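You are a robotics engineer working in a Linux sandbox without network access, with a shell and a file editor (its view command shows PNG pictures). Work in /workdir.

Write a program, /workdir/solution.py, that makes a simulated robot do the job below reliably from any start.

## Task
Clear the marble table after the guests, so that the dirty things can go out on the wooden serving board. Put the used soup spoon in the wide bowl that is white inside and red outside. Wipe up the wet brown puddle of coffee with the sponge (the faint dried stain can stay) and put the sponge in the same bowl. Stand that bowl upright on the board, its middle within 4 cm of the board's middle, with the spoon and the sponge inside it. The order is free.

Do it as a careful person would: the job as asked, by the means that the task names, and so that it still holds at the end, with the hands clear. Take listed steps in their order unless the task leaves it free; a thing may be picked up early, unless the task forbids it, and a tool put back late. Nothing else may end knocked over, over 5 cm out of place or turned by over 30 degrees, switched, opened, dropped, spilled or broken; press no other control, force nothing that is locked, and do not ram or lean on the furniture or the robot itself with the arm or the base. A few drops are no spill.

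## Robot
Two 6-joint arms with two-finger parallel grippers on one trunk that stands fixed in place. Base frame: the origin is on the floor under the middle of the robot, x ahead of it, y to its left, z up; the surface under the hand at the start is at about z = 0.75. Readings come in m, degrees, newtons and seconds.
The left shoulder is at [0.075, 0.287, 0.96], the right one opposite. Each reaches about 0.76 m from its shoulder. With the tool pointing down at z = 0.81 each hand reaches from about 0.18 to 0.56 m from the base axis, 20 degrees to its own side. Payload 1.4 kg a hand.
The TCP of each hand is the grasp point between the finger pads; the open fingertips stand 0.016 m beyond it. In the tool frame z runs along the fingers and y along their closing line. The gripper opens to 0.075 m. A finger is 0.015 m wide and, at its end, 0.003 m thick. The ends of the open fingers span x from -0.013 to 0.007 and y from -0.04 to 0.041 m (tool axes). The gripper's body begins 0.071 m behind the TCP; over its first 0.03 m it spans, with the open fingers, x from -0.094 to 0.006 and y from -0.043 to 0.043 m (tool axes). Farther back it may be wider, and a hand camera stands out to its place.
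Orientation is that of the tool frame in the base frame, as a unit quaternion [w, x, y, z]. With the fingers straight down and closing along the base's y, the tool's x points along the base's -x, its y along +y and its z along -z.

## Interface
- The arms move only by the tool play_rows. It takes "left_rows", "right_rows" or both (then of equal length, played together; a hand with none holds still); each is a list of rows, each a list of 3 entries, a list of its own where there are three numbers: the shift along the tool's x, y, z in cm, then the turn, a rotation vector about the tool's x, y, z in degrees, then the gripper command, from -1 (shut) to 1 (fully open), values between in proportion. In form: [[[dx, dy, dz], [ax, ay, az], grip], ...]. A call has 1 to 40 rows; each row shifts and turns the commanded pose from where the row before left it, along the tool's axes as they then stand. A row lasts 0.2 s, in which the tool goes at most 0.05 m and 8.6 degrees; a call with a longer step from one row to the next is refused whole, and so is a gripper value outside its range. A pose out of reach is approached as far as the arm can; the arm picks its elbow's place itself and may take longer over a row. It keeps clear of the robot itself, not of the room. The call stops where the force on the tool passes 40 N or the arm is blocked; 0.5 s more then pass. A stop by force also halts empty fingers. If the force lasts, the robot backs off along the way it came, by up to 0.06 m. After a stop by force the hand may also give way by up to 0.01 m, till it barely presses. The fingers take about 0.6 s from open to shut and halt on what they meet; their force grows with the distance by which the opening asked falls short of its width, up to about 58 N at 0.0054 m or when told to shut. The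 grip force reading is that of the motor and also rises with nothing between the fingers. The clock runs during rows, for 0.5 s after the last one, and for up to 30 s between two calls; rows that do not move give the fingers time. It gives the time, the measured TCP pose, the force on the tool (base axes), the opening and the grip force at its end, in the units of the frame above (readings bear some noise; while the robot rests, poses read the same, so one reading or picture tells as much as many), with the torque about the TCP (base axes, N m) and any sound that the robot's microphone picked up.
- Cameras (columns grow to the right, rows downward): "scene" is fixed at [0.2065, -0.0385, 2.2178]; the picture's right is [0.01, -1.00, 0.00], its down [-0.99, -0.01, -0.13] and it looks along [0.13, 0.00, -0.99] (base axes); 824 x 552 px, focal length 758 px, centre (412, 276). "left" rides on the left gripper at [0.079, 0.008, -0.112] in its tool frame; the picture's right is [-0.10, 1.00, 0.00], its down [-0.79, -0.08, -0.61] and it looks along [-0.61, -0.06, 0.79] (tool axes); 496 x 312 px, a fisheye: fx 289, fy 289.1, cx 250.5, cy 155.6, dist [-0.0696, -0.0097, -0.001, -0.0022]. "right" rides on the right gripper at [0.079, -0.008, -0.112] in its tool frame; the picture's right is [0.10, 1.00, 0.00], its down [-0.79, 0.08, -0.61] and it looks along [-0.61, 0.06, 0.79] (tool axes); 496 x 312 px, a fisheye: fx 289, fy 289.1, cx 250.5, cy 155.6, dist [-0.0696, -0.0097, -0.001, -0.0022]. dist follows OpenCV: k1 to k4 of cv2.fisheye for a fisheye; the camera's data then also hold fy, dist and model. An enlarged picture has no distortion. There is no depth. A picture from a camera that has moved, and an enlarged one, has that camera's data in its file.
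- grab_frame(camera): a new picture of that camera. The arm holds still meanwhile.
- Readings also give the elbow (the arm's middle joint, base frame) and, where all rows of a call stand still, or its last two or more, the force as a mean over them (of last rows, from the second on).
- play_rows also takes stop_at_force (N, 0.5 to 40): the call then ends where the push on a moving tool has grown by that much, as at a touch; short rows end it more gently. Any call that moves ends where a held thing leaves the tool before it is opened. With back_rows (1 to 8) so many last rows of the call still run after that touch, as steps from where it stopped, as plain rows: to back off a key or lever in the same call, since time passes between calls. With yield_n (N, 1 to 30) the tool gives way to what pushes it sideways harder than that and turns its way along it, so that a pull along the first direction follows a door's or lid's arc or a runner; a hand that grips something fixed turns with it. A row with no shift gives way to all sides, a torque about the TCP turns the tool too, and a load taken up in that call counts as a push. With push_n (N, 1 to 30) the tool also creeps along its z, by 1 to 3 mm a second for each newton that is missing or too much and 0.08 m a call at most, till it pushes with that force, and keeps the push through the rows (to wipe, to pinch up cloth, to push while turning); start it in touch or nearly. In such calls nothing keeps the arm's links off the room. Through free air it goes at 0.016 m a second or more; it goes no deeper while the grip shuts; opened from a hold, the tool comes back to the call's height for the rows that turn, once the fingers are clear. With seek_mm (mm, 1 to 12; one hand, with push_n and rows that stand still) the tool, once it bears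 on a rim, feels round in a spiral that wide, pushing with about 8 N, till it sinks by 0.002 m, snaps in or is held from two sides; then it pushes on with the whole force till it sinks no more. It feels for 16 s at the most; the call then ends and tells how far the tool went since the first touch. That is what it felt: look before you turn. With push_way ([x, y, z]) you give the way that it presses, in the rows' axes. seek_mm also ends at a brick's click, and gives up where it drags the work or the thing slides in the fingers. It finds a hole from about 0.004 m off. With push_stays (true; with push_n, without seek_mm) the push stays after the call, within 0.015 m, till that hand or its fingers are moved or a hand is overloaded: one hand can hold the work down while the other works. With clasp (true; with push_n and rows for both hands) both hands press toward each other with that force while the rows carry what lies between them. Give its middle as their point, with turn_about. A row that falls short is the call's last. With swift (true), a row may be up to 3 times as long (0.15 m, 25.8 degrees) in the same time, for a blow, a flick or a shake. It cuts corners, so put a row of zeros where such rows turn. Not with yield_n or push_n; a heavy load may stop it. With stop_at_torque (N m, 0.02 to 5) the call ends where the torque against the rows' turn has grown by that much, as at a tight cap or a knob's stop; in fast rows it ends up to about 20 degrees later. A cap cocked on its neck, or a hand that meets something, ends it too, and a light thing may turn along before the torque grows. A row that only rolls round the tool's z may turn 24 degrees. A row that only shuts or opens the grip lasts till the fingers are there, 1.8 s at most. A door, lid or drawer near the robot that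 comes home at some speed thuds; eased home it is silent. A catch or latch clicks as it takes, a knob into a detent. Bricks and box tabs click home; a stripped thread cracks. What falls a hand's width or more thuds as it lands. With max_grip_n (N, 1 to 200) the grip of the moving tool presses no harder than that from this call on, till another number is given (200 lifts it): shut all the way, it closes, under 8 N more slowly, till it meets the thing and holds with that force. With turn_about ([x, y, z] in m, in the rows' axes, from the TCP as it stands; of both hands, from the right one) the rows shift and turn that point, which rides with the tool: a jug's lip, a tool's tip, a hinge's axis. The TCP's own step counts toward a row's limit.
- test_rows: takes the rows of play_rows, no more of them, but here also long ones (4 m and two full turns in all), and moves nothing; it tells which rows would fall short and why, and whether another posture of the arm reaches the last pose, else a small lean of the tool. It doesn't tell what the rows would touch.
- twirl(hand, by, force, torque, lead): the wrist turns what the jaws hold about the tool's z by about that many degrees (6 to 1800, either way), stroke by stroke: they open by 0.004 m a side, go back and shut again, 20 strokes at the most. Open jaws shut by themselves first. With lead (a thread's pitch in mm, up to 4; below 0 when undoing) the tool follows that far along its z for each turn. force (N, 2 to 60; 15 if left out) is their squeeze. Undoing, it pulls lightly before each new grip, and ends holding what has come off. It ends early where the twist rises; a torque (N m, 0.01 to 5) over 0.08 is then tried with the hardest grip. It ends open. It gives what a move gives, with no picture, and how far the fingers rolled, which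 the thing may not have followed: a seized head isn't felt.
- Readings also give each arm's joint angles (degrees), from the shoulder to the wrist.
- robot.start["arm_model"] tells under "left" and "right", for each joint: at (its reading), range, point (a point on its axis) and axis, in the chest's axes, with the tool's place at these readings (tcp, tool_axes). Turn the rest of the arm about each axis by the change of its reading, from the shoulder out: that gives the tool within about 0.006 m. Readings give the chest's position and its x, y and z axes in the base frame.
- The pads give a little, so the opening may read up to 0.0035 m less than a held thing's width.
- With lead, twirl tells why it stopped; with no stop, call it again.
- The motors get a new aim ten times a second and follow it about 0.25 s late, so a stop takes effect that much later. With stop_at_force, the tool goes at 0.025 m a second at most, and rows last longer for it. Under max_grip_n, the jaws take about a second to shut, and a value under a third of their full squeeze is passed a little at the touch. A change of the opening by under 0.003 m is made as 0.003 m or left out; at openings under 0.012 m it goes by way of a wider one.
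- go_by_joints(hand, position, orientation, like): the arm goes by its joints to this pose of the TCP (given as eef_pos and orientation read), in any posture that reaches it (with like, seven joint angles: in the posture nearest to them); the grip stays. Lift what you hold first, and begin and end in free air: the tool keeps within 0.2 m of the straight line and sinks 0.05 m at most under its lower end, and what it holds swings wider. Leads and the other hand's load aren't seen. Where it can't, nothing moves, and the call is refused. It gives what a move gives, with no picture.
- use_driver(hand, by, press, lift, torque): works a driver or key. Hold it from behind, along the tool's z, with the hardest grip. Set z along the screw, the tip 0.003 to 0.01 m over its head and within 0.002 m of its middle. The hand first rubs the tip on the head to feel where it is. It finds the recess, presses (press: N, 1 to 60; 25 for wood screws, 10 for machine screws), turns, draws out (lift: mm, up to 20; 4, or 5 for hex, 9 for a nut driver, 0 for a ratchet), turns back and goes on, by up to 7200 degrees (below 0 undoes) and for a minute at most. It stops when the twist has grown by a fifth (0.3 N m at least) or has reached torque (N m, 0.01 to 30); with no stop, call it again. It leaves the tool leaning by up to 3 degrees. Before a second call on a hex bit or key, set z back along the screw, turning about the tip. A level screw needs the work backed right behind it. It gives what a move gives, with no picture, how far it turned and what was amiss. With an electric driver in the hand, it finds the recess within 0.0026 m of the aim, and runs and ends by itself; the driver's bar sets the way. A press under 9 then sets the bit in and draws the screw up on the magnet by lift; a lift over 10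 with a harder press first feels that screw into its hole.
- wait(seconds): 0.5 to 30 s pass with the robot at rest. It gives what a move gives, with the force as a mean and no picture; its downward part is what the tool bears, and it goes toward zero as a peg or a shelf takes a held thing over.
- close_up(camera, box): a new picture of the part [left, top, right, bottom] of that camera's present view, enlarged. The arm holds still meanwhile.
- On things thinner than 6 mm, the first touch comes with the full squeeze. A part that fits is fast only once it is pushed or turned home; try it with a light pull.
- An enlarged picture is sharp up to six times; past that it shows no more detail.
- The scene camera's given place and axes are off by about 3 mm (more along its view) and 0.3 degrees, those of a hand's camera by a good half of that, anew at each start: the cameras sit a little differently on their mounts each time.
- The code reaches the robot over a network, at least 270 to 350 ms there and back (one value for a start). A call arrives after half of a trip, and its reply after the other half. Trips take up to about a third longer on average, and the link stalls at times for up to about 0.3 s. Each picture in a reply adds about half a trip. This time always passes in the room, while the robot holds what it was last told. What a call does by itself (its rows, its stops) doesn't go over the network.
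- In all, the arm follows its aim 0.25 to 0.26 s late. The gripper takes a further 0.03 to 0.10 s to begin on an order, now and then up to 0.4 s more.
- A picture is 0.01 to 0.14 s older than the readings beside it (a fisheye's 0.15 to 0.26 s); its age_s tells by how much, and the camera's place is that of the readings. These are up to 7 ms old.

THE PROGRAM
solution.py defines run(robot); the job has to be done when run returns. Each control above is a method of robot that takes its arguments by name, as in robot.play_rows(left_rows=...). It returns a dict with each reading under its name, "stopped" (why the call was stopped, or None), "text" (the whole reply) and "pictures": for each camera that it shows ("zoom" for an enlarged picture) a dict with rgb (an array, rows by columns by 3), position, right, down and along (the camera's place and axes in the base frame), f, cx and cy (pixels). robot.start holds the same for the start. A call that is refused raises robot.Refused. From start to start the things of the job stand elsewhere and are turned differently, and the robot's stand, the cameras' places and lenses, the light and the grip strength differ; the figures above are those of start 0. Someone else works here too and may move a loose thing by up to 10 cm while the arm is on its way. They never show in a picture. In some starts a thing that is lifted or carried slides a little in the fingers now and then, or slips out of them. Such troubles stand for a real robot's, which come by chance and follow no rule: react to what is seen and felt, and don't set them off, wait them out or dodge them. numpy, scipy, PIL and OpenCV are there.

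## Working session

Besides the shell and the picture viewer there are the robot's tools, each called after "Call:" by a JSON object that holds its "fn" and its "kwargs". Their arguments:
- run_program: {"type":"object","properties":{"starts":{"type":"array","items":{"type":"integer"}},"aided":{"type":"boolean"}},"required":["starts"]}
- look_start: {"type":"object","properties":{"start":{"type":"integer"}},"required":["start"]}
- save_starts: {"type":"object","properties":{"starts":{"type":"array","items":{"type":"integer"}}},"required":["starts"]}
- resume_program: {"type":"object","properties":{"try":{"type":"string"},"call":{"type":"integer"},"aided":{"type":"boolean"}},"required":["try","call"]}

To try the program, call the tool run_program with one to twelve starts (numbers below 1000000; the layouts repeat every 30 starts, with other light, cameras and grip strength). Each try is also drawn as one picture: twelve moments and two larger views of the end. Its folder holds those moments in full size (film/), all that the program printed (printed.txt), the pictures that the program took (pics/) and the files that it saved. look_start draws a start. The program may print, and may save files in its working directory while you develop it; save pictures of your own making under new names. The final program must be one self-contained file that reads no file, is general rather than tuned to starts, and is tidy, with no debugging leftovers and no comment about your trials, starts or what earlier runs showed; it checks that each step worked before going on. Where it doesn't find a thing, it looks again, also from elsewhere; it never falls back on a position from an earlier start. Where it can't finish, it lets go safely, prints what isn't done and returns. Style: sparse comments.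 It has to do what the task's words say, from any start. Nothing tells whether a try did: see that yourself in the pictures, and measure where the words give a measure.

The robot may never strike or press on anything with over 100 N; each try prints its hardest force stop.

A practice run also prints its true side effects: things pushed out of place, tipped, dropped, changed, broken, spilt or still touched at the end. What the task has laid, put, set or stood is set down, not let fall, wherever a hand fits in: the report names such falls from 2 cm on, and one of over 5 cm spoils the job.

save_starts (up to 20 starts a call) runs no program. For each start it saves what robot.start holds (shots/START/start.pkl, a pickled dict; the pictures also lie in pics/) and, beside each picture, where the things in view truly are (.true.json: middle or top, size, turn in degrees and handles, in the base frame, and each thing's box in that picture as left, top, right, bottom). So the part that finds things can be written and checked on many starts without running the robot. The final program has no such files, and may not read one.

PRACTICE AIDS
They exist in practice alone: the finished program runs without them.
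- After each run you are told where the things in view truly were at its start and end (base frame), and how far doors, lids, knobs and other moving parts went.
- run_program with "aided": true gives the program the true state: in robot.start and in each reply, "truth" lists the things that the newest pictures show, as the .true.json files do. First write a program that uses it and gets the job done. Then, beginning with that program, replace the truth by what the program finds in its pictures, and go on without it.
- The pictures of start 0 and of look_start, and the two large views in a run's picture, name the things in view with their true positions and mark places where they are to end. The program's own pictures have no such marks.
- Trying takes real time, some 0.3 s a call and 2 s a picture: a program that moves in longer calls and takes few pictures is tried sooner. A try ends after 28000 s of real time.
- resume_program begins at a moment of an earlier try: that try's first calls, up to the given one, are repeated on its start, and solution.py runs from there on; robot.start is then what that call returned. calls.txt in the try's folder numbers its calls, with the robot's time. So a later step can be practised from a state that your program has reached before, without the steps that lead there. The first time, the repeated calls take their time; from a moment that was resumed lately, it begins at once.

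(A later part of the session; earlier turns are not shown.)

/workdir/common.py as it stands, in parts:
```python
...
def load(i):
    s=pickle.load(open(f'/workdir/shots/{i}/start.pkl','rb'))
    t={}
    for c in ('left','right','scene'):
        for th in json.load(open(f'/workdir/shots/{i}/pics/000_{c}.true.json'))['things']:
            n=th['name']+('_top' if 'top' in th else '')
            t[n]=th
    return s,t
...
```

```bash
cd /workdir && cat src/d_plan.py; sed -n 1,220p src/e_job.py
```

```text
# ---------------------------------------------------------------- planning
# A plan starts with its ease: 1 leaves room to spare, 0 or less cannot be done.

EASY, POSSIBLE = 0.4, 0.05
BOWL_JAWS = (0.046, 0.036)


def grasps_from_above(tip, pitches):
    """Tool poses in a thing's frame that close across its length, the fingertips at a point; with their costs."""
    return [(Pose(tip, rz(flip) @ ry(-pitch) @ DOWN).back(0.016), 0.22 * abs(pitch))
            for flip, pitch in product((0, np.pi), np.radians(pitches))]


# The spoon's handle arches highest near the neck, so it lies deepest between the fingers there.
GRASPS = {'spoon': grasps_from_above((0.005, 0, 0.001), range(-20, 31, 10)),
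          'sponge': grasps_from_above((0, 0, 0.009), range(-15, 31, 15))}
JAWS = {'spoon': 0.05, 'sponge': OPEN}


def uses_of(things, name, planner=lambda *_: (1.0, None), *given):
    """The hands and grasps with which a planner finds a way, once the thing is held."""
    plans = [(planner(things, hand, grasp, *given)[:2], cost, hand, grasp)
             for hand, (grasp, cost) in product(SIDE, GRASPS[name])]
    return [(ease - cost, cost, hand, grasp, plan) for (ease, plan), cost, hand, grasp in plans if ease > POSSIBLE]


def plan_pick(things, name, pose, uses):
    """Hand, grasp and plan of the use for which a thing is best taken from a pose."""
    obstacles, balls = Obstacles(things, [name]), hand_balls(JAWS[name])
    return best_of((min(ease, *(obstacles.ease(hand, pose @ grasp + h * UP, balls) - cost for h in (0, 0.05))),
                    hand, grasp, plan) for ease, cost, hand, grasp, plan in uses)


def pinch(azimuth, sign, depth):
    out, wall = heading(azimuth), np.radians(35)
    z, x = -out * np.sin(wall) - UP * np.cos(wall), sign * np.cross(UP, out)
    return Pose((RIM_HEIGHT + 0.004) * UP + 0.09 * out + depth * z + 0.008 * x, np.column_stack([x, np.cross(z, x), z]))


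def plan_bowl(things, inside, place):
    """Hand, grasp in the bowl's frame, and the bowl's pose at its new place."""
    bowl, balls = things['bowl'], hand_balls(BOWL_JAWS['sponge' in inside])
    before, after = Obstacles(things, ['bowl']), Obstacles(things, ['bowl', *inside])
    plans = []
    for hand, azimuth, sign, depth in product(SIDE, around(24), (1, -1), (0.036, 0.028)):
        grasp = pinch(azimuth, sign, depth)
        ease = min(before.ease(hand, (bowl @ grasp).back(d), balls) for d in (0.01, 0.045, 0.08))
        for turn in np.radians(np.arange(-60, 61, 15)) if ease > 0 else ():
            there = standing(*place, bowl.yaw + turn)
            ways = [there @ grasp + 0.008 * UP, there @ grasp + 0.05 * UP, bowl @ grasp + 0.06 * UP]
            twist = abs(posture(hand, ways[0])[0][5] - posture(hand, ways[2])[0][5])
            slant = sum(abs(posture(hand, pose)[0][4]) for pose in ways[1:])
            reach = apart(foot(hand), bowl.p) + apart(foot(hand), place)
            strain = 0.1 * (slant + twist) + 0.2 * (reach - 1) + 30 * (0.036 - depth)
            plans.append((min(ease, *(after.ease(hand, pose, balls) for pose in ways)) - strain, hand, grasp, there))
    return best_of(plans)


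def spoon_in_bowl(bowl, azimuth, slope=39, roll=0.0):
    """The spoon with its head on the bowl's floor and its handle toward the rim."""
    R = rz(azimuth + np.pi) @ ry(np.radians(slope)) @ rx(roll)
    return Pose(bowl.p + 0.023 * UP - R @ (0.066, 0, 0.008), R)


def plan_spoon_in_bowl(things, hand, grasp):
    obstacles, balls = Obstacles({'bowl': things['bowl']}), hand_balls(0.028)
    plans = []
    for azimuth, slope, roll in product(around(24), (43, 50), (0, -0.35, 0.35)):
        there = spoon_in_bowl(things['bowl'], azimuth, slope, roll)
        ease = min(obstacles.ease(hand, there @ grasp + h * UP, balls) for h in (0, 0.08))
        plans.append((ease - 0.3 * abs(roll), there))
    return best_of(plans)


def plan_sponge_in_bowl(things, hand, grasp):
    """The sponge's pose deep in the bowl, beside the spoon's handle."""
    bowl, spoon = things['bowl'], things.get('spoon')
    obstacles, balls = Obstacles(things, ['sponge']), hand_balls(0.07)
    handle = heading(spoon.yaw + np.pi) if spoon and apart(spoon.p, bowl.p) < 0.08 else np.zeros(3)
    outward = heading(np.arctan2(*(bowl.p - foot(hand))[1::-1]))
    plans = []
    for yaw, tilt in product(around(24), (0, 0.2, 0.4)):
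        R = Rotation.from_rotvec(tilt * np.cross(outward, UP)).as_matrix() @ rz(yaw)
        there = Pose(bowl.p + 0.045 * UP - 0.01 * handle, R)
        ease = min(obstacles.ease(hand, there @ grasp + h * UP, balls) for h in (0.01, 0.07))
        plans.append((ease - 0.4 * tilt - 0.3 * abs(handle @ heading(yaw)), there))
    return best_of(plans)


INTO_BOWL = {'spoon': plan_spoon_in_bowl, 'sponge': plan_sponge_in_bowl}


def plan_wipe(things, hand, grasp, coffee):
    """The sponge's poses at the corners of a zigzag that covers the coffee."""
    obstacles, balls = Obstacles(things, ['sponge']), holding('sponge', grasp, 0.04)
    plans = []
    for yaw in around(24):
        local = coffee @ rz(yaw)
        low, high = local.min(0), local.max(0)
        middle, spread = (low[0] + high[0]) / 2, max((high[0] - low[0]) / 2 - 0.015, 0.008)
        lanes = np.linspace(middle - spread, middle + spread, int(2 * spread / 0.03) + 2)
        ends = [low[1] - 0.035, high[1] + 0.035]
        corners = [standing(*(rz(yaw) @ (a, b, TABLE)), yaw)
                   for k, a in enumerate(lanes) for b in ends[::-1 if k % 2 else 1]]
        twist = np.abs(posture(hand, corners[0] @ grasp)[0][4:]).sum()
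        plans.append((min(obstacles.ease(hand, c @ grasp, balls) for c in corners) - 0.1 * twist, corners))
    return best_of(plans)


def plan_drag(things, size, room):
    """Hand, the pose of its shut fingers on the sponge's far edge, and the shift that brings it within reach."""
    sponge, uses = things['sponge'], uses_of(things, 'sponge')
    hand = min(SIDE, key=lambda hand: apart(foot(hand), sponge.p))
    obstacles, balls = Obstacles(things, ['sponge']), hand_balls(0.0)
    azimuth = np.arctan2(*(sponge.p - foot(hand))[1::-1])
    shifts = [-d * heading(azimuth + a) for d, a in product(np.arange(0.04, 0.27, 0.02), np.linspace(-0.9, 0.9, 7))]
    shifts = [(plan_pick(things, 'sponge', sponge + shift, uses)[0] - 1.5 * np.linalg.norm(shift), shift)
              for shift in shifts if room(sponge + shift) > EASY
              and all(obstacles.tree.query(sponge.p + shift * t)[0] > 0.06 for t in (0.4, 0.7, 1))]
    gain, shift = best_of(shifts)[:2]
    plans = []
    for roll, tilt, beyond in product(np.radians([-90, -60, 60, 90]), np.radians(range(20, 71, 10)),
                                      (0.008, -0.008, -0.02, -0.032)) if gain > 0 else ():
        away = -shift / np.linalg.norm(shift)
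        edge = (size[:2] / (np.abs(away @ sponge.R)[:2] + 1e-6)).min()
        tip = sponge.p + (edge + beyond) * away + size[2] * UP
        press = Pose(tip, rz(azimuth) @ ry(-tilt) @ rz(roll) @ DOWN).back(0.016)
        ease = min(obstacles.ease(hand, press + move, balls) for move in (0, 0.05 * UP, shift / 2, shift))
        plans.append((min(ease, 0.6) * (1 - 0.3 * tilt + 12 * beyond), hand, sponge.inverse() @ press, shift))
    return best_of(plans)


# ---------------------------------------------------------------- looking

SURE = {'bowl': 0.55, 'board': 0.5, 'sponge': 0.55, 'spoon': 0.5}
MIDDLE, SPAN = np.array([0.45, 0.0, TABLE]), 0.45
LOOKOUTS = ((0.27, 0.15, 1.015), (0.4, 0.25, 0.97))
CENTRED = 0.03


class Scene:
    """What the cameras tell about the table."""

    def __init__(self, robot):
        self.robot = robot
        self.arms = {hand: Arm(robot, hand) for hand in SIDE}
        self.things, self.forms, self.inside = {}, {}, set()
        self.overview, self.table, self.board = None, False, None
        self.spill, self.coffee = None, None

    def picture(self, camera):
        cam = self.robot.grab_frame(camera=camera)['pictures'][camera]
        return Picture(cam, [arm.balls() for arm in self.arms.values()])

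    def enlarged(self, point, half):
        corners = self.overview.project(point + np.array([[x, y, 0] for x, y in product((-half, half), repeat=2)]))
        box = np.clip([corners.min(0), corners.max(0)], 0, self.table.shape[::-1]).astype(int).ravel().tolist()
        cam = self.robot.close_up(camera='scene', box=box)['pictures']['zoom']
        return Picture(cam, [arm.balls() for arm in self.arms.values()])

    def park(self):
        for arm in self.arms.values():
            arm.park(self.things)

    def survey(self):
        """Looks at everything anew, and from the hands too if something is missing."""
        self.park()
        self.overview = self.picture('scene')
        self.table = self.table | self.overview.table()
        self.things, self.inside = {}, set()
        self.look(self.overview, self.table)
        for (x, y, z), hand in product(LOOKOUTS, SIDE):
            if len(self.things) < 4 or self.spill is None:
                arm = self.arms[hand]
                arm.opening = OPEN
                arm.travel(Pose((x, y * SIDE[hand], z), DOWN), self.things)
                picture = self.picture(hand)
                self.park()
                self.look(picture, picture.table())
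        if self.spill is not None:
            close = self.enlarged(self.spill, 0.1)
            patches = [patch for area, patch in close.coffee(self.spill, 0.12, ~close.covered(self.things, 12))
                       if area > 8e-6]
            self.coffee = np.vstack(patches) if patches else None

    def look(self, picture, table):
        """Adds those of the missing things that the picture shows."""
        things = self.things
        bowl, sure = (None, 0) if 'bowl' in things else picture.bowl(MIDDLE + 0.009 * UP, SPAN)
        if sure > SURE['bowl']:
            things['bowl'] = bowl
        if 'board' not in things:
            self.find_board(picture, table & ~picture.covered(things, 3))
        if sure > SURE['bowl']:
            self.look_into_bowl()
        for name in ('sponge', 'spoon'):
            if self.find(picture, name, table & ~picture.covered(things, 3, 'board')):
                things[name].p[2] = self.support(things[name].p)
        if self.spill is None:
            area, patch = best_of(picture.coffee(MIDDLE, SPAN, table & ~picture.covered(things, 3)))[:2]
            if area > 3e-4:
                self.spill = patch.mean(0)

    def find(self, picture, name, where, centre=MIDDLE, half=SPAN):
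        """Looks for a missing thing in each form that it may take."""
        if name in self.things:
            return False
        evidence, found = picture.evidence(name, where), []
        for form in (form for form in SHAPES if form.startswith(name)):
            pose, sure = picture.search(form, evidence, centre, half)
            if sure > SURE[name]:
                found.append((picture.votes(form, pose, evidence).sum(), form, pose))
        if found:
            _, self.forms[name], self.things[name] = best_of(found)
        return bool(found)

    def find_board(self, picture, where):
        """The bowl may hide most of the board, so it keeps its last pose unless another fits clearly better."""
        evidence = picture.evidence('board', where)
        self.find(picture, 'board', where)
        old, new = (None if pose is None else picture.votes('board', pose, evidence).sum()
                    for pose in (self.board, self.things.get('board')))
        if old is not None and old >= 0.9 * (new or 0):
            self.things['board'] = self.board
        self.board = self.things.get('board')

    def look_into_bowl(self):
        bowl = self.things['bowl']
        close = self.enlarged(bowl.p + 0.07 * UP, 0.11)
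        self.things['bowl'] = bowl = close.bowl(np.r_[bowl.p[:2], self.support(bowl.p)], 0.02)[0]
        azimuth, contrast = close.handle(bowl)
        if contrast > 0.08:
            self.things['spoon'] = spoon_in_bowl(bowl, azimuth)
            self.inside.add('spoon')
        if self.find(close, 'sponge', close.covered({'bowl': bowl}, 0), bowl.p + 0.045 * UP, 0.05):
            self.inside.add('sponge')

    def sight(self, arm, name, expected, half, part=(0, 0, 0.045)):
        """Where the hand's own camera sees a thing, which may differ by centimetres from the scene camera."""
        picture = self.picture(arm.hand)
        if name == 'bowl':
            pose, sure = picture.bowl(self.things['bowl'].p, 0.046, arm.pose.p)
            seen = expected + (pose.carry(expected.R @ part) - expected.carry(np.array(part)))
            return seen if sure > (0.25 if arm.held else 0.38) and apart(seen.p, expected.p) < half else None
        yaws = expected.yaw + np.radians(np.arange(-24, 25, 6))
        evidence = cv2.GaussianBlur(picture.evidence(name), (0, 0), 3 if name == 'sponge' else 0.1)
        pose, sure = picture.search(self.forms[name], evidence, expected.p, half, yaws)
        return pose if sure > (0.45 if name == 'sponge' else 0.1) else None

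    def sponge_at_jaws(self, arm):
        """Which cells on the camera's side of the TCP the sponge covers; farther out, the room shows."""
        picture = Picture(self.robot.grab_frame(camera=arm.hand)['pictures'][arm.hand])
        plan = picture.from_above(picture.evidence('sponge'), arm.pose.p, 0.055, 0.002, arm.pose.R)[0]
        return cv2.blur(plan, (3, 3))[:, 24:] > 0.3

    def board_is_gone(self):
        picture = self.picture('scene')
        votes = picture.votes('board', self.things['board'], picture.evidence('board'))
        return np.mean(votes < 0) > max(0.04, 0.35 * np.mean(votes > 0))

    def bowl_is_gone(self):
        known = self.things['bowl']
        pose, sure = self.picture('scene').bowl(known.p, 0.12)
        if sure < 0.45 or apart(pose.p, known.p) < 0.015:
            return False
        self.things = self.with_bowl_at(pose)
        return True

    def with_bowl_at(self, bowl):
        """The things as they would stand with the bowl, and what is in it, in another pose."""
        move = bowl @ self.things['bowl'].inverse()
        return self.things | {name: move @ self.things[name] for name in ('bowl', *self.inside)}

    def support(self, point):
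        if 'board' not in self.things:
            return TABLE
        x, y, _ = self.things['board'].inverse().carry(point)
        return BOARD_TOP if abs(x / 0.16) ** 2.8 + abs(y / 0.077) ** 2.8 < 1 else TABLE

    def room_for(self, name):
        """Gives a function that rates, as an ease, how freely the thing would stand on the bare table in a pose."""
        marble, places = self.overview.from_above(self.table, MIDDLE, SPAN, 0.01)
        taken = [places[marble < 0.5], Obstacles(self.things, [name, *self.inside]).tree.data]
        tree = cKDTree(np.vstack(taken + ([] if self.coffee is None else [self.coffee]))[:, :2])
        return lambda pose: min((tree.query(points_of(name, pose)[:, :2])[0].min() - 0.015) / 0.04, 1.0)

    def sponge_size(self):
        """Half its length, half its width and its height, as it lies."""
        return SHAPES[self.forms['sponge']][0].max(0)

    def lies_out(self, name):
        return name in self.things and name not in self.inside

    def is_centred(self):
        things = self.things
        return 'bowl' in things and 'board' in things and apart(things['bowl'].p, things['board'].p) < CENTRED

    def undone(self):
        done = {'put the spoon in the bowl': 'spoon' in self.inside,
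                'wipe up the puddle': self.spill is not None and self.coffee is None,
                'put the sponge in the bowl': 'sponge' in self.inside,
                'stand the bowl on the middle of the board': self.is_centred()}
        return [step for step in done if not done[step]]


# ---------------------------------------------------------------- the job

BOWL_WEIGHT = 5.0


class Job(Scene):
    def __init__(self, robot):
        super().__init__(robot)
        self.doubted, self.stuck = set(), set()

    def approach(self, arm, name, grasp, opening, way, far, near, slack):
        """Comes up to a thing, aiming anew by the hand's camera until the jaws are in line; gives the tool's goal."""
        pose = self.things[name]
        arm.opening = opening
        arm.travel(pose @ grasp + (far + 0.03) * way, self.things)
        if name == 'bowl' and self.bowl_is_gone():
            raise Setback('the bowl is not where it was')
        for distance in (far, near, near, near, near):
            arm.line(pose @ grasp + distance * way)
            arm.take_up_lag()
            seen = self.sight(arm, name, pose, 0.055 if distance == far else 0.02, grasp.p)
            if seen is None or (apart(seen.p, pose.p) > 0.035 and name not in self.doubted):
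                self.doubted.add(name)
                raise Setback(f'the {name} is not where it was')
            pose = seen if posture(arm.hand, seen @ grasp)[1] > 0.004 else Pose(seen.p, pose.R)
            aim = pose @ grasp + distance * way
            if distance == near and abs((aim.p - arm.pose.p) @ aim.R[:, 1]) < slack:
                break
        return pose @ grasp

    def close_on(self, arm, name, grasp, force, widths):
        """Gives the hand's offset from where the scene camera would have put it."""
        arm.jaws(0.0, max_grip_n=force)
        if not widths[0] < arm.width < widths[1]:
            raise Setback(f'the fingers missed the {name}')
        arm.held, arm.grasp, arm.source = name, grasp, arm.goal
        return arm.goal.p - (self.things[name] @ grasp).p

    def let_go(self, arm, opening, there):
        self.things[arm.held] = there
        arm.held = None
        arm.jaws(opening, max_grip_n=200)

    def set_down(self, arm, there, offset, opening, above=0.012, slack=0.0):
        """Lowers the held thing till it bears, takes some pressure off it again and lets go."""
```

```bash
cd /workdir && sed -n 221,470p src/e_job.py; cat src/z_spy.py; cat dev/r16.py; cat build.sh
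```

```text
        name, goal = arm.held, there @ arm.grasp + offset
        arm.line(goal + (above + 0.012) * UP, 0.012)
        arm.take_up_lag()
        arm.ease_off(arm.touch_down(goal, above, 0.026), slack)
        self.let_go(arm, opening, there)
        if name == 'sponge':
            self.leave_sponge(arm)
        else:
            arm.line(arm.goal + 0.03 * UP, 0.004)
        arm.line(arm.goal + 0.05 * UP)

    def leave_sponge(self, arm):
        """A fingertip may catch in the foam, so the open jaws nudge the sponge off either side and rise briskly."""
        low, side = arm.goal, arm.goal.R[:, 1]
        for nudge in (0.008, 0.012, 0.016):
            for shift in (nudge, -nudge, 0):
                arm.line(low + shift * side, 0.005)
            views = []
            for shift in (0.045 * UP, 0.05 * UP + 0.018 * side):
                arm.line(low + shift, 0.03)
                views.append(self.sponge_at_jaws(arm))
            if np.all(views, 0).sum() < max(0.72 * np.any(views, 0).sum(), 300):
                return
        raise Setback('the sponge clings to the fingers')

    def ease_of_filling(self, bowl):
        """A thing that is stuck, with no spot to change the grasp on, has to go straight into the bowl."""
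        things, eases = self.with_bowl_at(bowl), [1.0]
        if self.coffee is not None and apart(bowl.p, self.spill) < 0.26:
            eases.append(best_of(uses_of(things, 'sponge', plan_wipe, self.coffee))[0])
        for name in filter(self.lies_out, INTO_BOWL):
            if apart(things[name].p, bowl.p) < {'sponge': 0.17, 'spoon': 0.2}[name]:
                eases.append(plan_pick(things, name, things[name], uses_of(things, name))[0])
            if min(eases) > POSSIBLE:
                uses = uses_of(things, name, INTO_BOWL[name])
                eases.append((plan_pick(things, name, things[name], uses) if name in self.stuck else best_of(uses))[0])
        return min(eases)

    def place_for_bowl(self):
        """The board's middle, unless the bowl has yet to be filled and cannot be there."""
        bowl, room = self.things['bowl'], self.room_for('bowl')
        spots = [standing(x, y, TABLE) for x, y in product(np.arange(0.33, 0.6, 0.05), np.arange(-0.3, 0.31, 0.05))]
        spots = [spot for spot in spots if room(spot) > 0]
        board = self.things.get('board', bowl)
        places = [bowl] + sorted(spots, key=lambda spot: apart(spot.p, bowl.p) + apart(spot.p, board.p))
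        if 'board' in self.things and not self.is_centred():
            places.insert(0, standing(*board.p[:2], BOARD_TOP))
        return next((place for place in places if self.ease_of_filling(place) > (0.15 if place is bowl else 0.35)),
                    places[0])

    def place_bowl(self):
        if 'bowl' not in self.things:
            return False
        bowl, place = self.things['bowl'], self.place_for_bowl()
        if place is bowl:
            return False
        ease, hand, grasp, there = plan_bowl(self.things, self.inside, place.p)
        if ease < -0.2:
            return False
        arm, opening = self.arms[hand], BOWL_JAWS['sponge' in self.inside]
        arm.line(self.approach(arm, 'bowl', grasp, opening, -(bowl @ grasp).R[:, 2], 0.085, 0.06, 0.006), 0.012)
        offset = self.close_on(arm, 'bowl', grasp, 200, (0.003, 0.02))
        arm.bear(BOWL_WEIGHT)
        width = arm.width

        def carry_to(place):
            goal = standing(*place.p[:2], BOARD_TOP + 0.034, place.yaw) + offset
            start = arm.goal @ grasp.inverse()
            start.p[2] = goal.p[2]
            for pose in start.steps_to(goal, 0.05):
                # The wall thickens toward the rim, so a growing width tells how far the bowl has slid down.
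                stop = pose @ grasp + np.clip(20 * (arm.width - width), 0, 0.04) * UP
                # Coming down onto each stop lets the joints' friction bear part of the load.
                arm.follow(arm.goal.steps_to(stop + 0.004 * UP, 0.0125) + [stop])

        carry_to(bowl)
        arm.take_up_lag()
        carry_to(there)
        if there.p[2] > TABLE and self.board_is_gone():
            there = bowl
            carry_to(there)
        arm.trim = np.zeros(6)
        arm.line(there @ grasp + offset + 0.005 * UP, 0.006)
        arm.follow([there @ grasp + offset] * 6, 0.0)
        self.things = self.with_bowl_at(there)
        self.let_go(arm, opening, there)
        arm.line(arm.goal.back(0.1))
        return True

    def take(self, name, hand, grasp, clearance=0.003):
        """Picks up the spoon, or the sponge with the fingertips clear of its underside; gives arm and offset."""
        arm = self.arms[hand]
        if name == 'spoon':
            goal = self.approach(arm, name, grasp, JAWS[name], UP, 0.05, 0.028, 0.006)
            arm.ease_off(arm.touch_down(goal, 0.002, 0.02), -0.002)
            offset = self.close_on(arm, name, grasp, 25, (0.0015, 0.016))
        else:
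            top = self.sponge_size()[2]
            goal = self.approach(arm, name, grasp, JAWS[name], UP, top + 0.04, top + 0.005, 0.0015)
            touch = arm.touch_down(goal + -0.009 * UP, 0.002, 0.02)
            if touch.p[2] > goal.p[2] + 0.013:
                raise Setback('a finger came down on the sponge')
            arm.ease_off(touch, clearance)
            offset = self.close_on(arm, name, grasp, 12, (0.006, 0.062))
        width = arm.width
        arm.line(arm.goal + 0.035 * UP, 0.01)
        if arm.width < 0.8 * width - 0.001:
            raise Setback(f'the {name} is slipping')
        return arm, offset

    def spot_for(self, name, hand, grasp, uses):
        """The free spot on which a hand best lays a thing, for it to be taken anew for one of the uses."""
        uses, room = sorted(uses, key=lambda use: -use[0])[:12], self.room_for(name)
        obstacles, balls = Obstacles(self.things, [name]), holding(name, grasp, JAWS[name])
        plans = []
        for x, y, yaw in product(np.arange(0.29, 0.52, 0.03), np.arange(-0.21, 0.34, 0.03), around(12)):
            there = standing(x, y, TABLE, yaw)
            if (ease := room(there)) > EASY and (ease := min(ease, obstacles.ease(hand, there @ grasp, balls))) > EASY:
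                retake = plan_pick(self.things, name, there, uses)[0]
                if retake > POSSIBLE:
                    plans.append((retake + 0.3 * (ease - 1 - apart(there.p, self.things[name].p)), there))
        return best_of(plans)[:2]

    def lay_aside(self, arm, offset, there):
        arm.travel(there @ arm.grasp + offset + 0.04 * UP, self.things, 0.025)
        self.set_down(arm, there, offset, JAWS[arm.held])

    def draw_sponge_near(self):
        ease, hand, press, shift = plan_drag(self.things, self.sponge_size(), self.room_for('sponge'))
        if ease < POSSIBLE:
            return False
        arm = self.arms[hand]
        goal = self.approach(arm, 'sponge', press, 0.0, UP, 0.045, 0.025, 0.006)
        arm.line(goal, 0.008)
        arm.bear(-3.0)
        arm.line(goal + shift, 0.01)
        arm.bear(0.0)
        arm.line(arm.goal + 0.05 * UP)
        self.things['sponge'] += shift
        return True

    def use(self, name, uses, action, **how):
        """Takes a thing and acts with it or, if it lies badly for that, only moves it; gives False if neither works."""
        things = self.things
        plain, direct = (plan_pick(things, name, things[name], each) for each in (uses_of(things, name), uses))
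        if uses and name == 'sponge' and plain[0] < EASY and self.draw_sponge_near():
            return True
        best = min(plain[0], best_of(uses)[0])
        if best < POSSIBLE:
            return False
        ease, there = self.spot_for(name, *plain[1:3], uses) if direct[0] < min(0.35, best / 2) else (0, None)
        if there and (direct[0] < POSSIBLE or ease > direct[0]):
            self.lay_aside(*self.take(name, *plain[1:3]), there)
        elif direct[0] > POSSIBLE:
            action(*self.take(name, *direct[1:3], **how), direct[3])
        elif name in self.stuck:
            return False
        else:
            self.stuck.add(name)
        return True

    def lower_into_bowl(self, arm, _, there):
        bowl = self.things['bowl']
        arm.travel(there @ arm.grasp + 0.1 * UP, self.things, 0.025)
        arm.line(there @ arm.grasp + 0.08 * UP)
        arm.take_up_lag()
        if self.bowl_is_gone():
            raise Setback('the bowl is not where it was')
        seen = self.sight(arm, 'bowl', bowl, 0.04) or bowl
        arm.line(there @ arm.grasp + (seen.p - bowl.p) + 0.055 * UP, 0.012)
        arm.take_up_lag()
        seen = self.sight(arm, 'bowl', seen, 0.025) or seen
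        opening, slack = (OPEN, 0.009) if arm.held == 'sponge' else (0.028, 0.0)
        self.set_down(arm, there, seen.p - bowl.p, opening, 0.036, slack)

    def rub(self, arm, offset, corners):
        corners = [corner @ arm.grasp + offset for corner in corners]
        arm.travel(corners[0] + 0.04 * UP, self.things, 0.025)
        arm.line(corners[0] + 0.02 * UP)
        arm.take_up_lag()
        rise = arm.touch_down(corners[0], 0.006, 0.02).p - corners[0].p
        arm.follow([corners[0] + rise] * 4, -5.0)
        for corner in corners[1:]:
            arm.line(corner + rise, 0.012)
        arm.bear(0.0)
        arm.line(arm.goal + 0.035 * UP, 0.01)
        uses = self.ways_into_bowl('sponge') or uses_of(self.things, 'sponge')
        self.lay_aside(arm, offset, self.spot_for('sponge', arm.hand, arm.grasp, uses)[1] or self.things['sponge'])

    def ways_into_bowl(self, name):
        return uses_of(self.things, name, INTO_BOWL[name]) if 'bowl' in self.things else []

    def put_spoon(self):
        return self.lies_out('spoon') and self.use('spoon', self.ways_into_bowl('spoon'), self.lower_into_bowl)

    def wipe(self):
        if self.coffee is None or not self.lies_out('sponge'):
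            return False
        return self.use('sponge', uses_of(self.things, 'sponge', plan_wipe, self.coffee), self.rub, clearance=0.009)

    def put_sponge(self):
        return self.lies_out('sponge') and self.use('sponge', self.ways_into_bowl('sponge'), self.lower_into_bowl)

    def recover(self, arm):
        """Puts back what the hand still holds, and draws the hand clear."""
        try:
            if arm.held == 'bowl' and arm.width > 0.003:
                below = arm.goal + (arm.source.p[2] - arm.goal.p[2]) * UP
                arm.line(arm.touch_down(below, max(arm.goal.p[2] - below.p[2], 0), 0.02))
            elif arm.held and arm.width > 0.0015:
                arm.line(arm.goal + 0.02 * UP)
                arm.travel(arm.source + 0.04 * UP, self.things, 0.025)
                self.set_down(arm, arm.source @ arm.grasp.inverse(), np.zeros(3), OPEN)
        except Setback as setback:
            print(setback)
        arm.held = None
        if arm.pose.p[2] < 0.93:
            if arm.width > 0.0015:
                arm.jaws(min(arm.width + 0.03, OPEN), max_grip_n=200)
            arm.follow(arm.goal.steps_to(arm.goal.back(0.06) + 0.02 * UP, 0.015), 0.0)
        arm.check_drift()


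def run(robot):
    job = Job(robot)
    tries = dict.fromkeys((job.place_bowl, job.put_spoon, job.wipe, job.put_sponge), 7)
    upset = False
    for _ in range(32):
        step = None
        try:
            for arm in job.arms.values() if upset else ():
                job.recover(arm)
            upset = False
            job.survey()
            for step in tries:
                if tries[step] > 0 and step():
                    break
            else:
                break
        except (Setback, robot.Refused) as setback:
            print(setback)
            upset = True
        if step:
            tries[step] -= 1
    undone = job.undone()
    print('Not done: ' + '; '.join(undone) if undone else 'All done.')


# ---- development only
import sys, pickle, inspect, time as _time
_run = run
class Spy:
    def __init__(self, robot):
        self._r = robot; self.start = robot.start; self.Refused = robot.Refused; self.n = 0; self.truth = {}; self.frames = []; self.t = 0; self.shown = {}; self.last = robot.start
    def __getattr__(self, name):
        f = getattr(self._r, name)
        def call(**kw):
            r = f(**kw); self.n += 1; self.t = r.get('time', self.t)
            if 'time' in r: self.last = r
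            if r.get('pictures'):
                self.truth = {t['name'].split()[-1] + ('_top' if 'top' in t else ''): t for t in r.get('truth', [])}
                who = [s.function for s in inspect.stack()[2:5]]
                self.frames.append(dict(n=self.n, who=who, cam=list(r['pictures'].values())[0], truth=self.truth, last={k: v for k, v in self.last.items() if k not in ('pictures', 'arm_model')},
                                        things={k: (v.p, v.R) for k, v in JOB.things.items()} if JOB else {}))
                now = {k: f'{k}{_f(v["centre"], 1000)}' + (f't{v["tilt"]}y{v["yaw"]:.0f}' if 'tilt' in v else f'top{v.get("top_z")}') for k, v in self.truth.items() if 'centre' in v}
                new = [v for k, v in now.items() if self.shown.get(k) != v]; self.shown.update(now)
                print(f'#{self.n} pic {list(r["pictures"])[0]} {who[0]}', *new)
            extra = {k: v for k, v in r.items() if 'sound' in k or 'heard' in k or 'short' in k}
            if extra: print('   !', extra)
            return r
        return call
JOB = None
def _wrap(cls, name, after):
    f = getattr(cls, name)
    def g(self, *a, **k):
        try:
            out = f(self, *a, **k)
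        except Setback as e:
            after(self, a, k, e); raise
        after(self, a, k, out); return out
    setattr(cls, name, g)
def _f(v, k=1, d=0): return '[' + ' '.join(f'{x * k:.{d}f}' for x in v) + ']'
def _moved(A, a, k, out):
    s = A.robot; who = [(x.function, x.lineno) for x in inspect.stack()[2:6] if x.function != 'g']
    e = Rotation.from_matrix(A.pose.R @ A.goal.R.T).as_rotvec(degrees=True)
    dq = np.degrees(posture(A.hand, A.pose)[0] - posture(A.hand, A.sent)[0])
    print(f'#{s.n} {s.t:.0f}s {A.hand[0]} {who[0][0]}<{who[1][0]} p{_f(A.pose.p, 1000)} err{_f(A.pose.p - A.goal.p, 1000)} rot{_f(e, 1, 1)} F{_f(s.last[A.hand + "_ft_force"])} w{A.width * 1000:.1f} g{s.last[A.hand + "_grip_force"]:.0f}', out or '')
_wrap(Arm, 'follow', _moved)
def _seen(J, a, k, out):
    print('== survey', {n: (_f(p.p, 1000), round(np.degrees(p.yaw))) for n, p in J.things.items()}, 'in', J.inside or '', 'coffee', None if J.coffee is None else len(J.coffee), J.forms.get('sponge'), '\n  ', *SURES, out or ''); SURES.clear()
SURES = []
_wrap(Scene, 'survey', _seen)
def _found(P, a, k, out):
    who = inspect.stack()[2].function
    if who in ('sight', 'bowl_is_gone'):
        print(f'   found {_f(out[0].p, 1000)} yaw {np.degrees(out[0].yaw):.0f} shift {_f(out[0].p[:2] - np.array(a[2 if isinstance(a[0], str) else 0])[:2], 1000)} sure {out[1]:.2f}')
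    else:
        SURES.append(f"{a[0].replace('sponge on ', '') if isinstance(a[0], str) else 'bowl'}:{out[1]:.2f}")
_wrap(Picture, 'search', _found)
_wrap(Picture, 'bowl', _found)
_wrap(Picture, 'handle', lambda P, a, k, out: SURES.append(f'handle:{out[1]:.2f}'))
FOAM = [False]
def _foam(P, a, k, c):
    print(f'   foam {c.sum()} both {(c & FOAM[0]).sum()} iou {(c & FOAM[0]).sum() / max((c | FOAM[0]).sum(), 1):.2f}'); FOAM[0] = c
_wrap(Scene, 'sponge_at_jaws', _foam)
_wrap(Scene, 'board_is_gone', lambda P, a, k, out: print('   board gone', out))
_init = Job.__init__
def _new(self, robot):
    global JOB
    _init(self, robot); JOB = self
Job.__init__ = _new
for _n in ('plan_bowl', 'plan_pick', 'plan_drag'):
    def _mk(f, n):
        def g(*a):
            t = _time.process_time(); out = f(*a)
            if n != 'plan_pick' or 'use' in (sys._getframe(1).f_code.co_name, sys._getframe(2).f_code.co_name) and sys._getframe(1).f_code.co_name in ('use', '<genexpr>'):
                print(f'-- {n} {a[1] if n == "plan_pick" else ""} ease {out[0]:.2f} {out[1]} {_time.process_time() - t:.1f}s', f'uses {len(a[3])} best {best_of(a[3])[0]:.2f}' if n == 'plan_pick' else '')
            return out
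        return g
    globals()[_n] = _mk(globals()[_n], _n)
def run(robot):
    s = Spy(robot)
    try:
        _run(s)
    finally:
        print('\n' + '.' * 2500)
        pickle.dump(s.frames, open('frames.pkl', 'wb'))

_follow, _PLAN = Arm.follow, {}
def _drop(A, goals, *a, **k):
    who = [x.function for x in inspect.stack()[1:5]]
    if A.held in _PLAN and 'travel' in who and ('lower_into_bowl' in who or A.held == 'sponge' and _PLAN['any']):
        t = _PLAN.pop(A.held)
        _follow(A, goals[:max(1, int(t * len(goals)))], *a, **k)
        print(f'INJECT {A.held} at {t:.2f}', _f(A.pose.p, 1000), who[:3])
        A.jaws(OPEN, max_grip_n=200); A.line(A.goal + 0.03 * UP); A.jaws(0.0)
        raise Setback('dropped on purpose')
    return _follow(A, goals, *a, **k)
Arm.follow = _drop
_run2 = run
def run(robot):
    rng = np.random.default_rng(int(robot.start['pictures']['scene']['rgb'].sum()))
    _PLAN.update(spoon=rng.uniform(.3, .8), sponge=rng.uniform(.3, .8), any=rng.random() < .4)
    _run2(robot)
#!/bin/bash
cd /workdir
if [ "$1" = final ]; then cat src/[a-e]_*.py > solution.py; else cat src/[a-e]_*.py src/z_spy.py > solution.py; fi
python3 -c "import solution"
```

```bash
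cd /workdir && cat t49.py t50.py t51.py t48.py; ls runs | tail -15; ls runs/060_start211 | head
```

```text
from lib import *
import os
hand,scene,bowls=[],[],[]
for run in sorted(glob.glob('runs/0[4-9]*')):
    if int(run[5:8])<45 or not os.path.exists(run+'/frames.pkl'): continue
    fr=pickle.load(open(run+'/frames.pkl','rb')); log=open(run+'/printed.txt').read(); last=None
    for k,f in enumerate(fr):
        T=f['truth']; tag=f'{run[5:8]}_{run.split("start")[1]}:{f["n"]}'
        if f['who'][0]=='sight' and 'spoon' in f['things'] and f['things']['spoon'][0][2]<.78 and 'take' in f['who'][:3]:
            m=re.search(rf'#{f["n"]} pic.*\n   found \[(\S+) (\S+) (\S+)\] yaw (\S+) shift \[(\S+) (\S+)\] sure (\S+)',log)
            if not m: continue
            v=np.array(m.groups(),float); p,R=f['things']['spoon']; tool=min((tool_of(f['last'],h) for h in SIDE),key=lambda t:t.p[2])
            if apart(tool.p,p)>.12 or min(f['last'][h+'_width'] for h in SIDE)>.06: continue
            first=fr[k-1]['who'][0]!='sight'
            exp=Pose(p,R) if first or last is None else last
            last=standing(*v[:3]/1000,np.radians(v[3]))
            hand.append(dict(tag=tag,cam=f['cam'],last=f['last'],exp=(exp.p,exp.R),half=.055 if first else .02,old=v))
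        if f['who'][0]=='survey' and f['cam']['f']<1500 and f['cam'].get('model')!='fisheye' and 'spoon' in T and 'bowl' in T and (T['spoon']['centre'][2]<.79):
            if len(scene) and scene[-1]['tag'][:7]==tag[:7] and apart(scene[-1]['T']['spoon']['centre'],T['spoon']['centre'])<.003 and apart(scene[-1]['T']['bowl']['centre'],T['bowl']['centre'])<.003: continue
            scene.append(dict(tag=tag,cam=f['cam'],last=f['last'],T=T))
pickle.dump((hand,scene),open('spoons.pkl','wb')); print(len(hand),len(scene))
from lib import *
exec(open('/workdir/src/e_job.py').read())
hand,scene=pickle.load(open('spoons.pkl','rb')); ims=[]
if 'h' in sys.argv[1]:
  sures=[]
  for d in hand:
    P=Picture(d['cam'],balls_of(d['last'])); exp=Pose(*d['exp'])
    J=Scene.__new__(Scene); J.forms={'spoon':'spoon'}; J.picture=lambda h:P
    res=[]; s0=P.search; P.search=lambda *a:(res.append(s0(*a)),res[-1])[1]
    ok=J.sight(type('A',(),{'hand':0}),'spoon',exp,d['half']); pose,sure=res[0]; sures.append(sure)
    dd=(pose.p-d['old'][:3]/1000)@pose.R
    if abs(dd[1])>.004 or abs(dd[0])>.012 or sure<.3 or not ok or d['tag'][:7] in ('060_210','060_211'):
        print(d['tag'],'diff',F(dd[:2]),'shift',F(((pose.p-exp.p)@pose.R)[:2]),f'sure {d["old"][6]:.2f}->{sure:.2f}',bool(ok))
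        im=P.cam['rgb'][...,::-1].copy(); e=P.evidence('spoon')>0; im[e]=im[e]//4*3+np.array([0,0,63],np.uint8)
        overlay(P,'spoon',standing(*d['old'][:3]/1000,np.radians(d['old'][3])),im,(255,0,255)); overlay(P,'spoon',pose,im); ims.append(label(im,d['tag'][4:]))
  print('sure pct',np.percentile(sures,[0,2,10,50]).round(2)); sheet(ims[:30],6,160)
if 's' in sys.argv[1]:
  errs=[]
  for d in scene:
    P=Picture(d['cam'],balls_of(d['last'])); J=Scene.__new__(Scene); J.forms={}; T=d['T']
    J.things={'bowl':P.bowl(true_pose(T,'bowl').p,.03)[0]}; off=J.things['bowl'].p-true_pose(T,'bowl').p
    res=[]; s0=P.search; P.search=lambda *a:(res.append(s0(*a)),res[-1])[1]
    ok=J.find(P,'spoon',P.table()&~P.covered(J.things,3)); pose,sure=res[0]; t=true_pose(T,'spoon')
    e=((pose.p-t.p-off)@t.R)[:2]; a=np.degrees(wrap(pose.yaw-t.yaw)); errs.append([*np.abs(e)*1000,abs(a),sure])
    if abs(e[0])>.012 or abs(e[1])>.006 or abs(a)>5 or sure<.65: print(d['tag'],F(pose.p),'err',F(e),round(a),round(sure,2),'tilt',T['spoon']['tilt'])
  print(np.percentile(errs,[5,50,90],axis=0).round(2))
from lib import *
exec(open('/workdir/src/e_job.py').read())
out=[]
for run in sorted(glob.glob('runs/05[679]_*')+glob.glob('runs/060_*')):
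    f=[f for f in pickle.load(open(run+'/frames.pkl','rb')) if f['who'][0]=='survey' and f['cam']['f']<1500 and f['cam'].get('model')!='fisheye'][-1]; T=f['truth']
    if 'spoon' in T and T['spoon']['centre'][2]<.79: continue
    P=Picture(f['cam'],balls_of(f['last'])); th={'bowl':P.bowl(true_pose(T,'bowl').p,.03)[0]}
    if 'spoon' in T: th['spoon']=spoon_in_bowl(th['bowl'],np.arctan2(*(np.array(T['spoon']['centre'])-T['bowl']['centre'])[1::-1]))
    pose,sure=P.search('spoon',P.evidence('spoon',P.table()&~P.covered(th,3)),MIDDLE,SPAN); out.append((round(float(sure),2),run[-3:],F(pose.p[:2])))
print(sorted(out)[::-1][:12],len(out))
from lib import *
# spoon sightings of runs: evidence overlay
ims=[]
for spec in sys.argv[1:]:
    run,ns=spec.split(':'); fr={f['n']:f for f in pickle.load(open(glob.glob(f'runs/{run}')[0]+'/frames.pkl','rb'))}
    for n in ns.split(','):
        f=fr[int(n)]; P=Picture(f['cam']); im=P.cam['rgb'][...,::-1].copy()
        e=P.evidence('spoon')>0; im[e]=im[e]//2+np.array([0,0,127],np.uint8)
        overlay(P,'spoon',Pose(*f['things']['spoon']),im)
        ims.append(label(im,f'{run[-3:]}:{n}'))
sheet(ims,3,312)
059_start193
059_start194
059_start195
059_start196
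059_start197
060_start210
060_start211
060_start212
060_start213
060_start214
060_start215
060_start216
060_start217
060_start218
060_start219
calls.txt
film
film.png
frames.pkl
pics
printed.txt
solution.py
```

```bash
cd /workdir && ./build.sh && cat lib.py && python3 - <<'E'
import pickle
hand,scene=pickle.load(open('spoons.pkl','rb'))
for d in hand:
    if d['tag'][:7] in ('060_210','060_211','060_219'): print(d['tag'], d['half'], d['old'])
E
```

```text
import pickle, json, glob, time, sys
exec(''.join(open(f'/workdir/src/{f}.py').read() for f in ('a_geometry','b_vision','c_arm','d_plan')))
def F(v,k=1000,d=0): return '['+' '.join(f'{x*k:.{d}f}' for x in v)+']'
def tool_of(last,hand):
    w,x,y,z=last[hand+'_orientation']; return Pose(last[hand+'_eef_pos'],Rotation.from_quat([x,y,z,w]).as_matrix())
def balls_of(last):
    return [arm_balls(h,posture(h,tool_of(last,h))[0],hand_balls(last[h+'_width'])) for h in SIDE]
def overlay(P,name,pose,im=None,col=(0,255,255)):
    if im is None:
        im=P.cam['rgb'][...,::-1].copy()
        cv2.drawContours(im,cv2.findContours(P.seen,cv2.RETR_LIST,cv2.CHAIN_APPROX_NONE)[0],-1,(255,128,0),1)
    for part in SHAPES[name]:
        cv2.polylines(im,[cv2.convexHull(P.project(pose.carry(part)).round().astype(np.int32))],True,col,1)
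    return im
def sheet(ims,cols,H=250,out='/workdir/view/z.png'):
    ims=[cv2.resize(im,(int(im.shape[1]*H/im.shape[0]),H),interpolation=cv2.INTER_AREA) for im in ims]
    rows=[np.hstack(ims[i:i+cols]) for i in range(0,len(ims),cols)]; W=max(r.shape[1] for r in rows)
    cv2.imwrite(out,np.vstack([np.pad(r,((0,0),(0,W-r.shape[1]),(0,0))) for r in rows]))
def label(im,t): cv2.putText(im,str(t),(3,16),0,0.6,(0,255,255),2); return im
def true_pose(T,name):
    v=T[name]
    if name=='sponge':
        k=np.array(v['corners'])[:,:2]; d=max((k[1]-k[0],k[2]-k[1]),key=np.linalg.norm); y=np.arctan2(d[1],d[0]); z=v['centre'][2]-.016
    else: y=np.radians(v['yaw']); z=v['centre'][2]-v['size'][2]/2
    return standing(*v['centre'][:2],z,y)
def cam_of(png):
    c=json.load(open(png[:-4]+'.json')); c={k:(np.array(v) if isinstance(v,list) else v) for k,v in c.items()}
    c['rgb']=cv2.imread(png)[...,::-1].copy(); return c
060_210:32 0.055 [ 3.68e+02 -3.10e+01  7.50e+02 -1.21e+02  7.10e+01 -4.90e+01  5.90e-01]
060_210:41 0.055 [ 365.    -30.    750.   -124.      7.     -1.      0.84]
060_210:43 0.02 [ 3.67e+02 -2.90e+01  7.50e+02 -1.25e+02  2.00e+00  1.00e+00  7.30e-01]
060_210:97 0.055 [ 4.69e+02 -1.52e+02  7.50e+02 -1.74e+02 -6.00e+00 -5.90e+01  6.80e-01]
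060_210:99 0.02 [ 402.   -171.    750.   -157.    -67.    -18.      0.84]
060_210:111 0.055 [ 5.47e+02 -1.47e+02  7.50e+02  1.79e+02  7.10e+01 -5.40e+01  1.70e-01]
060_210:113 0.02 [ 4.70e+02 -1.58e+02  7.50e+02 -1.74e+02 -7.70e+01 -1.10e+01  7.00e-02]
060_210:122 0.055 [ 5.47e+02 -1.45e+02  7.50e+02 -1.79e+02  7.10e+01 -5.20e+01  1.60e-01]
060_210:124 0.02 [ 4.70e+02 -1.58e+02  7.50e+02 -1.74e+02 -7.60e+01 -1.20e+01  5.00e-02]
060_210:133 0.055 [ 5.49e+02 -1.45e+02  7.50e+02 -1.79e+02  7.30e+01 -5.20e+01  1.30e-01]
060_210:135 0.02 [ 5.24e+02 -1.53e+02  7.50e+02  1.78e+02 -2.50e+01 -8.00e+00 -1.50e-01]
060_210:144 0.055 [ 4.73e+02 -1.53e+02  7.50e+02 -1.71e+02 -3.00e+00 -6.00e+01  6.80e-01]
060_210:146 0.02 [ 411.   -168.    750.   -160.    -62.    -15.      0.85]
060_210:148 0.02 [ 3.79e+02 -1.89e+02  7.50e+02 -1.24e+02 -3.20e+01 -2.10e+01  3.20e-01]
060_211:54 0.055 [351.   37.  750.  -50.   -5.   10.    0.8]
060_211:56 0.02 [350.    38.   750.   -50.    -0.     2.     0.84]
060_211:99 0.055 [ 5.10e+02 -1.31e+02  7.50e+02 -1.74e+02  1.90e+01 -1.70e+01  4.20e-01]
060_211:101 0.02 [ 5.05e+02 -1.33e+02  7.50e+02 -1.71e+02 -5.00e+00 -2.00e+00  5.90e-01]
060_211:117 0.055 [ 5.08e+02 -1.32e+02  7.50e+02 -1.73e+02  1.70e+01 -1.90e+01  4.90e-01]
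060_211:119 0.02 [ 5.07e+02 -1.33e+02  7.50e+02 -1.71e+02 -1.00e+00 -1.00e+00  5.60e-01]
060_211:145 0.055 [ 3.73e+02 -1.90e+02  7.50e+02 -1.70e+02 -1.40e+01 -5.30e+01 -1.00e-02]
060_211:202 0.055 [ 347.   -201.    750.   -169.    -38.    -64.      0.85]
060_211:204 0.02 [ 3.16e+02 -1.94e+02  7.50e+02 -1.54e+02 -3.10e+01  7.00e+00  3.40e-01]
060_211:206 0.02 [ 2.90e+02 -2.05e+02  7.50e+02 -1.48e+02 -2.60e+01 -1.10e+01  3.60e-01]
060_211:274 0.055 [ 3.69e+02 -1.95e+02  7.50e+02 -1.69e+02 -1.80e+01 -5.90e+01  7.40e-01]
060_211:276 0.02 [ 3.30e+02 -1.89e+02  7.50e+02 -1.33e+02 -3.90e+01  6.00e+00  5.80e-01]
060_211:278 0.02 [ 3.14e+02 -2.12e+02  7.50e+02 -1.20e+02 -1.60e+01 -2.20e+01  5.60e-01]
060_211:293 0.055 [ 3.70e+02 -1.95e+02  7.50e+02 -1.67e+02 -1.70e+01 -5.90e+01  7.30e-01]
060_211:295 0.02 [ 3.29e+02 -1.90e+02  7.50e+02 -1.32e+02 -4.00e+01  5.00e+00  5.40e-01]
060_211:297 0.02 [ 3.13e+02 -2.12e+02  7.50e+02 -1.20e+02 -1.60e+01 -2.20e+01  4.80e-01]
060_219:33 0.055 [391.  -16.  750.  -83.    3.   -6.    0.8]
060_219:35 0.02 [392.   -14.   750.   -83.     1.     2.     0.77]
060_219:54 0.055 [ 452.    -64.    750.   -149.    -20.     -3.      0.78]
060_219:56 0.02 [ 4.51e+02 -6.70e+01  7.50e+02 -1.48e+02 -1.00e+00 -3.00e+00  5.40e-01]
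060_219:73 0.055 [ 4.52e+02 -6.80e+01  7.50e+02 -1.48e+02 -2.30e+01 -2.00e+00  7.40e-01]
060_219:75 0.02 [ 4.52e+02 -7.00e+01  7.50e+02 -1.48e+02  0.00e+00 -2.00e+00  5.70e-01]
060_219:91 0.055 [ 456.    -65.    750.   -148.    -18.      1.      0.77]
060_219:93 0.02 [ 4.53e+02 -6.90e+01  7.50e+02 -1.48e+02 -3.00e+00 -4.00e+00  5.70e-01]
060_219:120 0.055 [ 4.18e+02 -3.80e+01  7.50e+02  1.20e+02 -1.70e+01  1.10e+01  7.20e-01]
060_219:122 0.02 [ 4.19e+02 -3.70e+01  7.50e+02  1.21e+02  1.00e+00  1.00e+00  5.70e-01]
```

```bash
cd /workdir && python3 t48.py 060_start210:97,111,144 060_start211:99,101,202 060_start219:54,56,120
```

```text
(no output)
```

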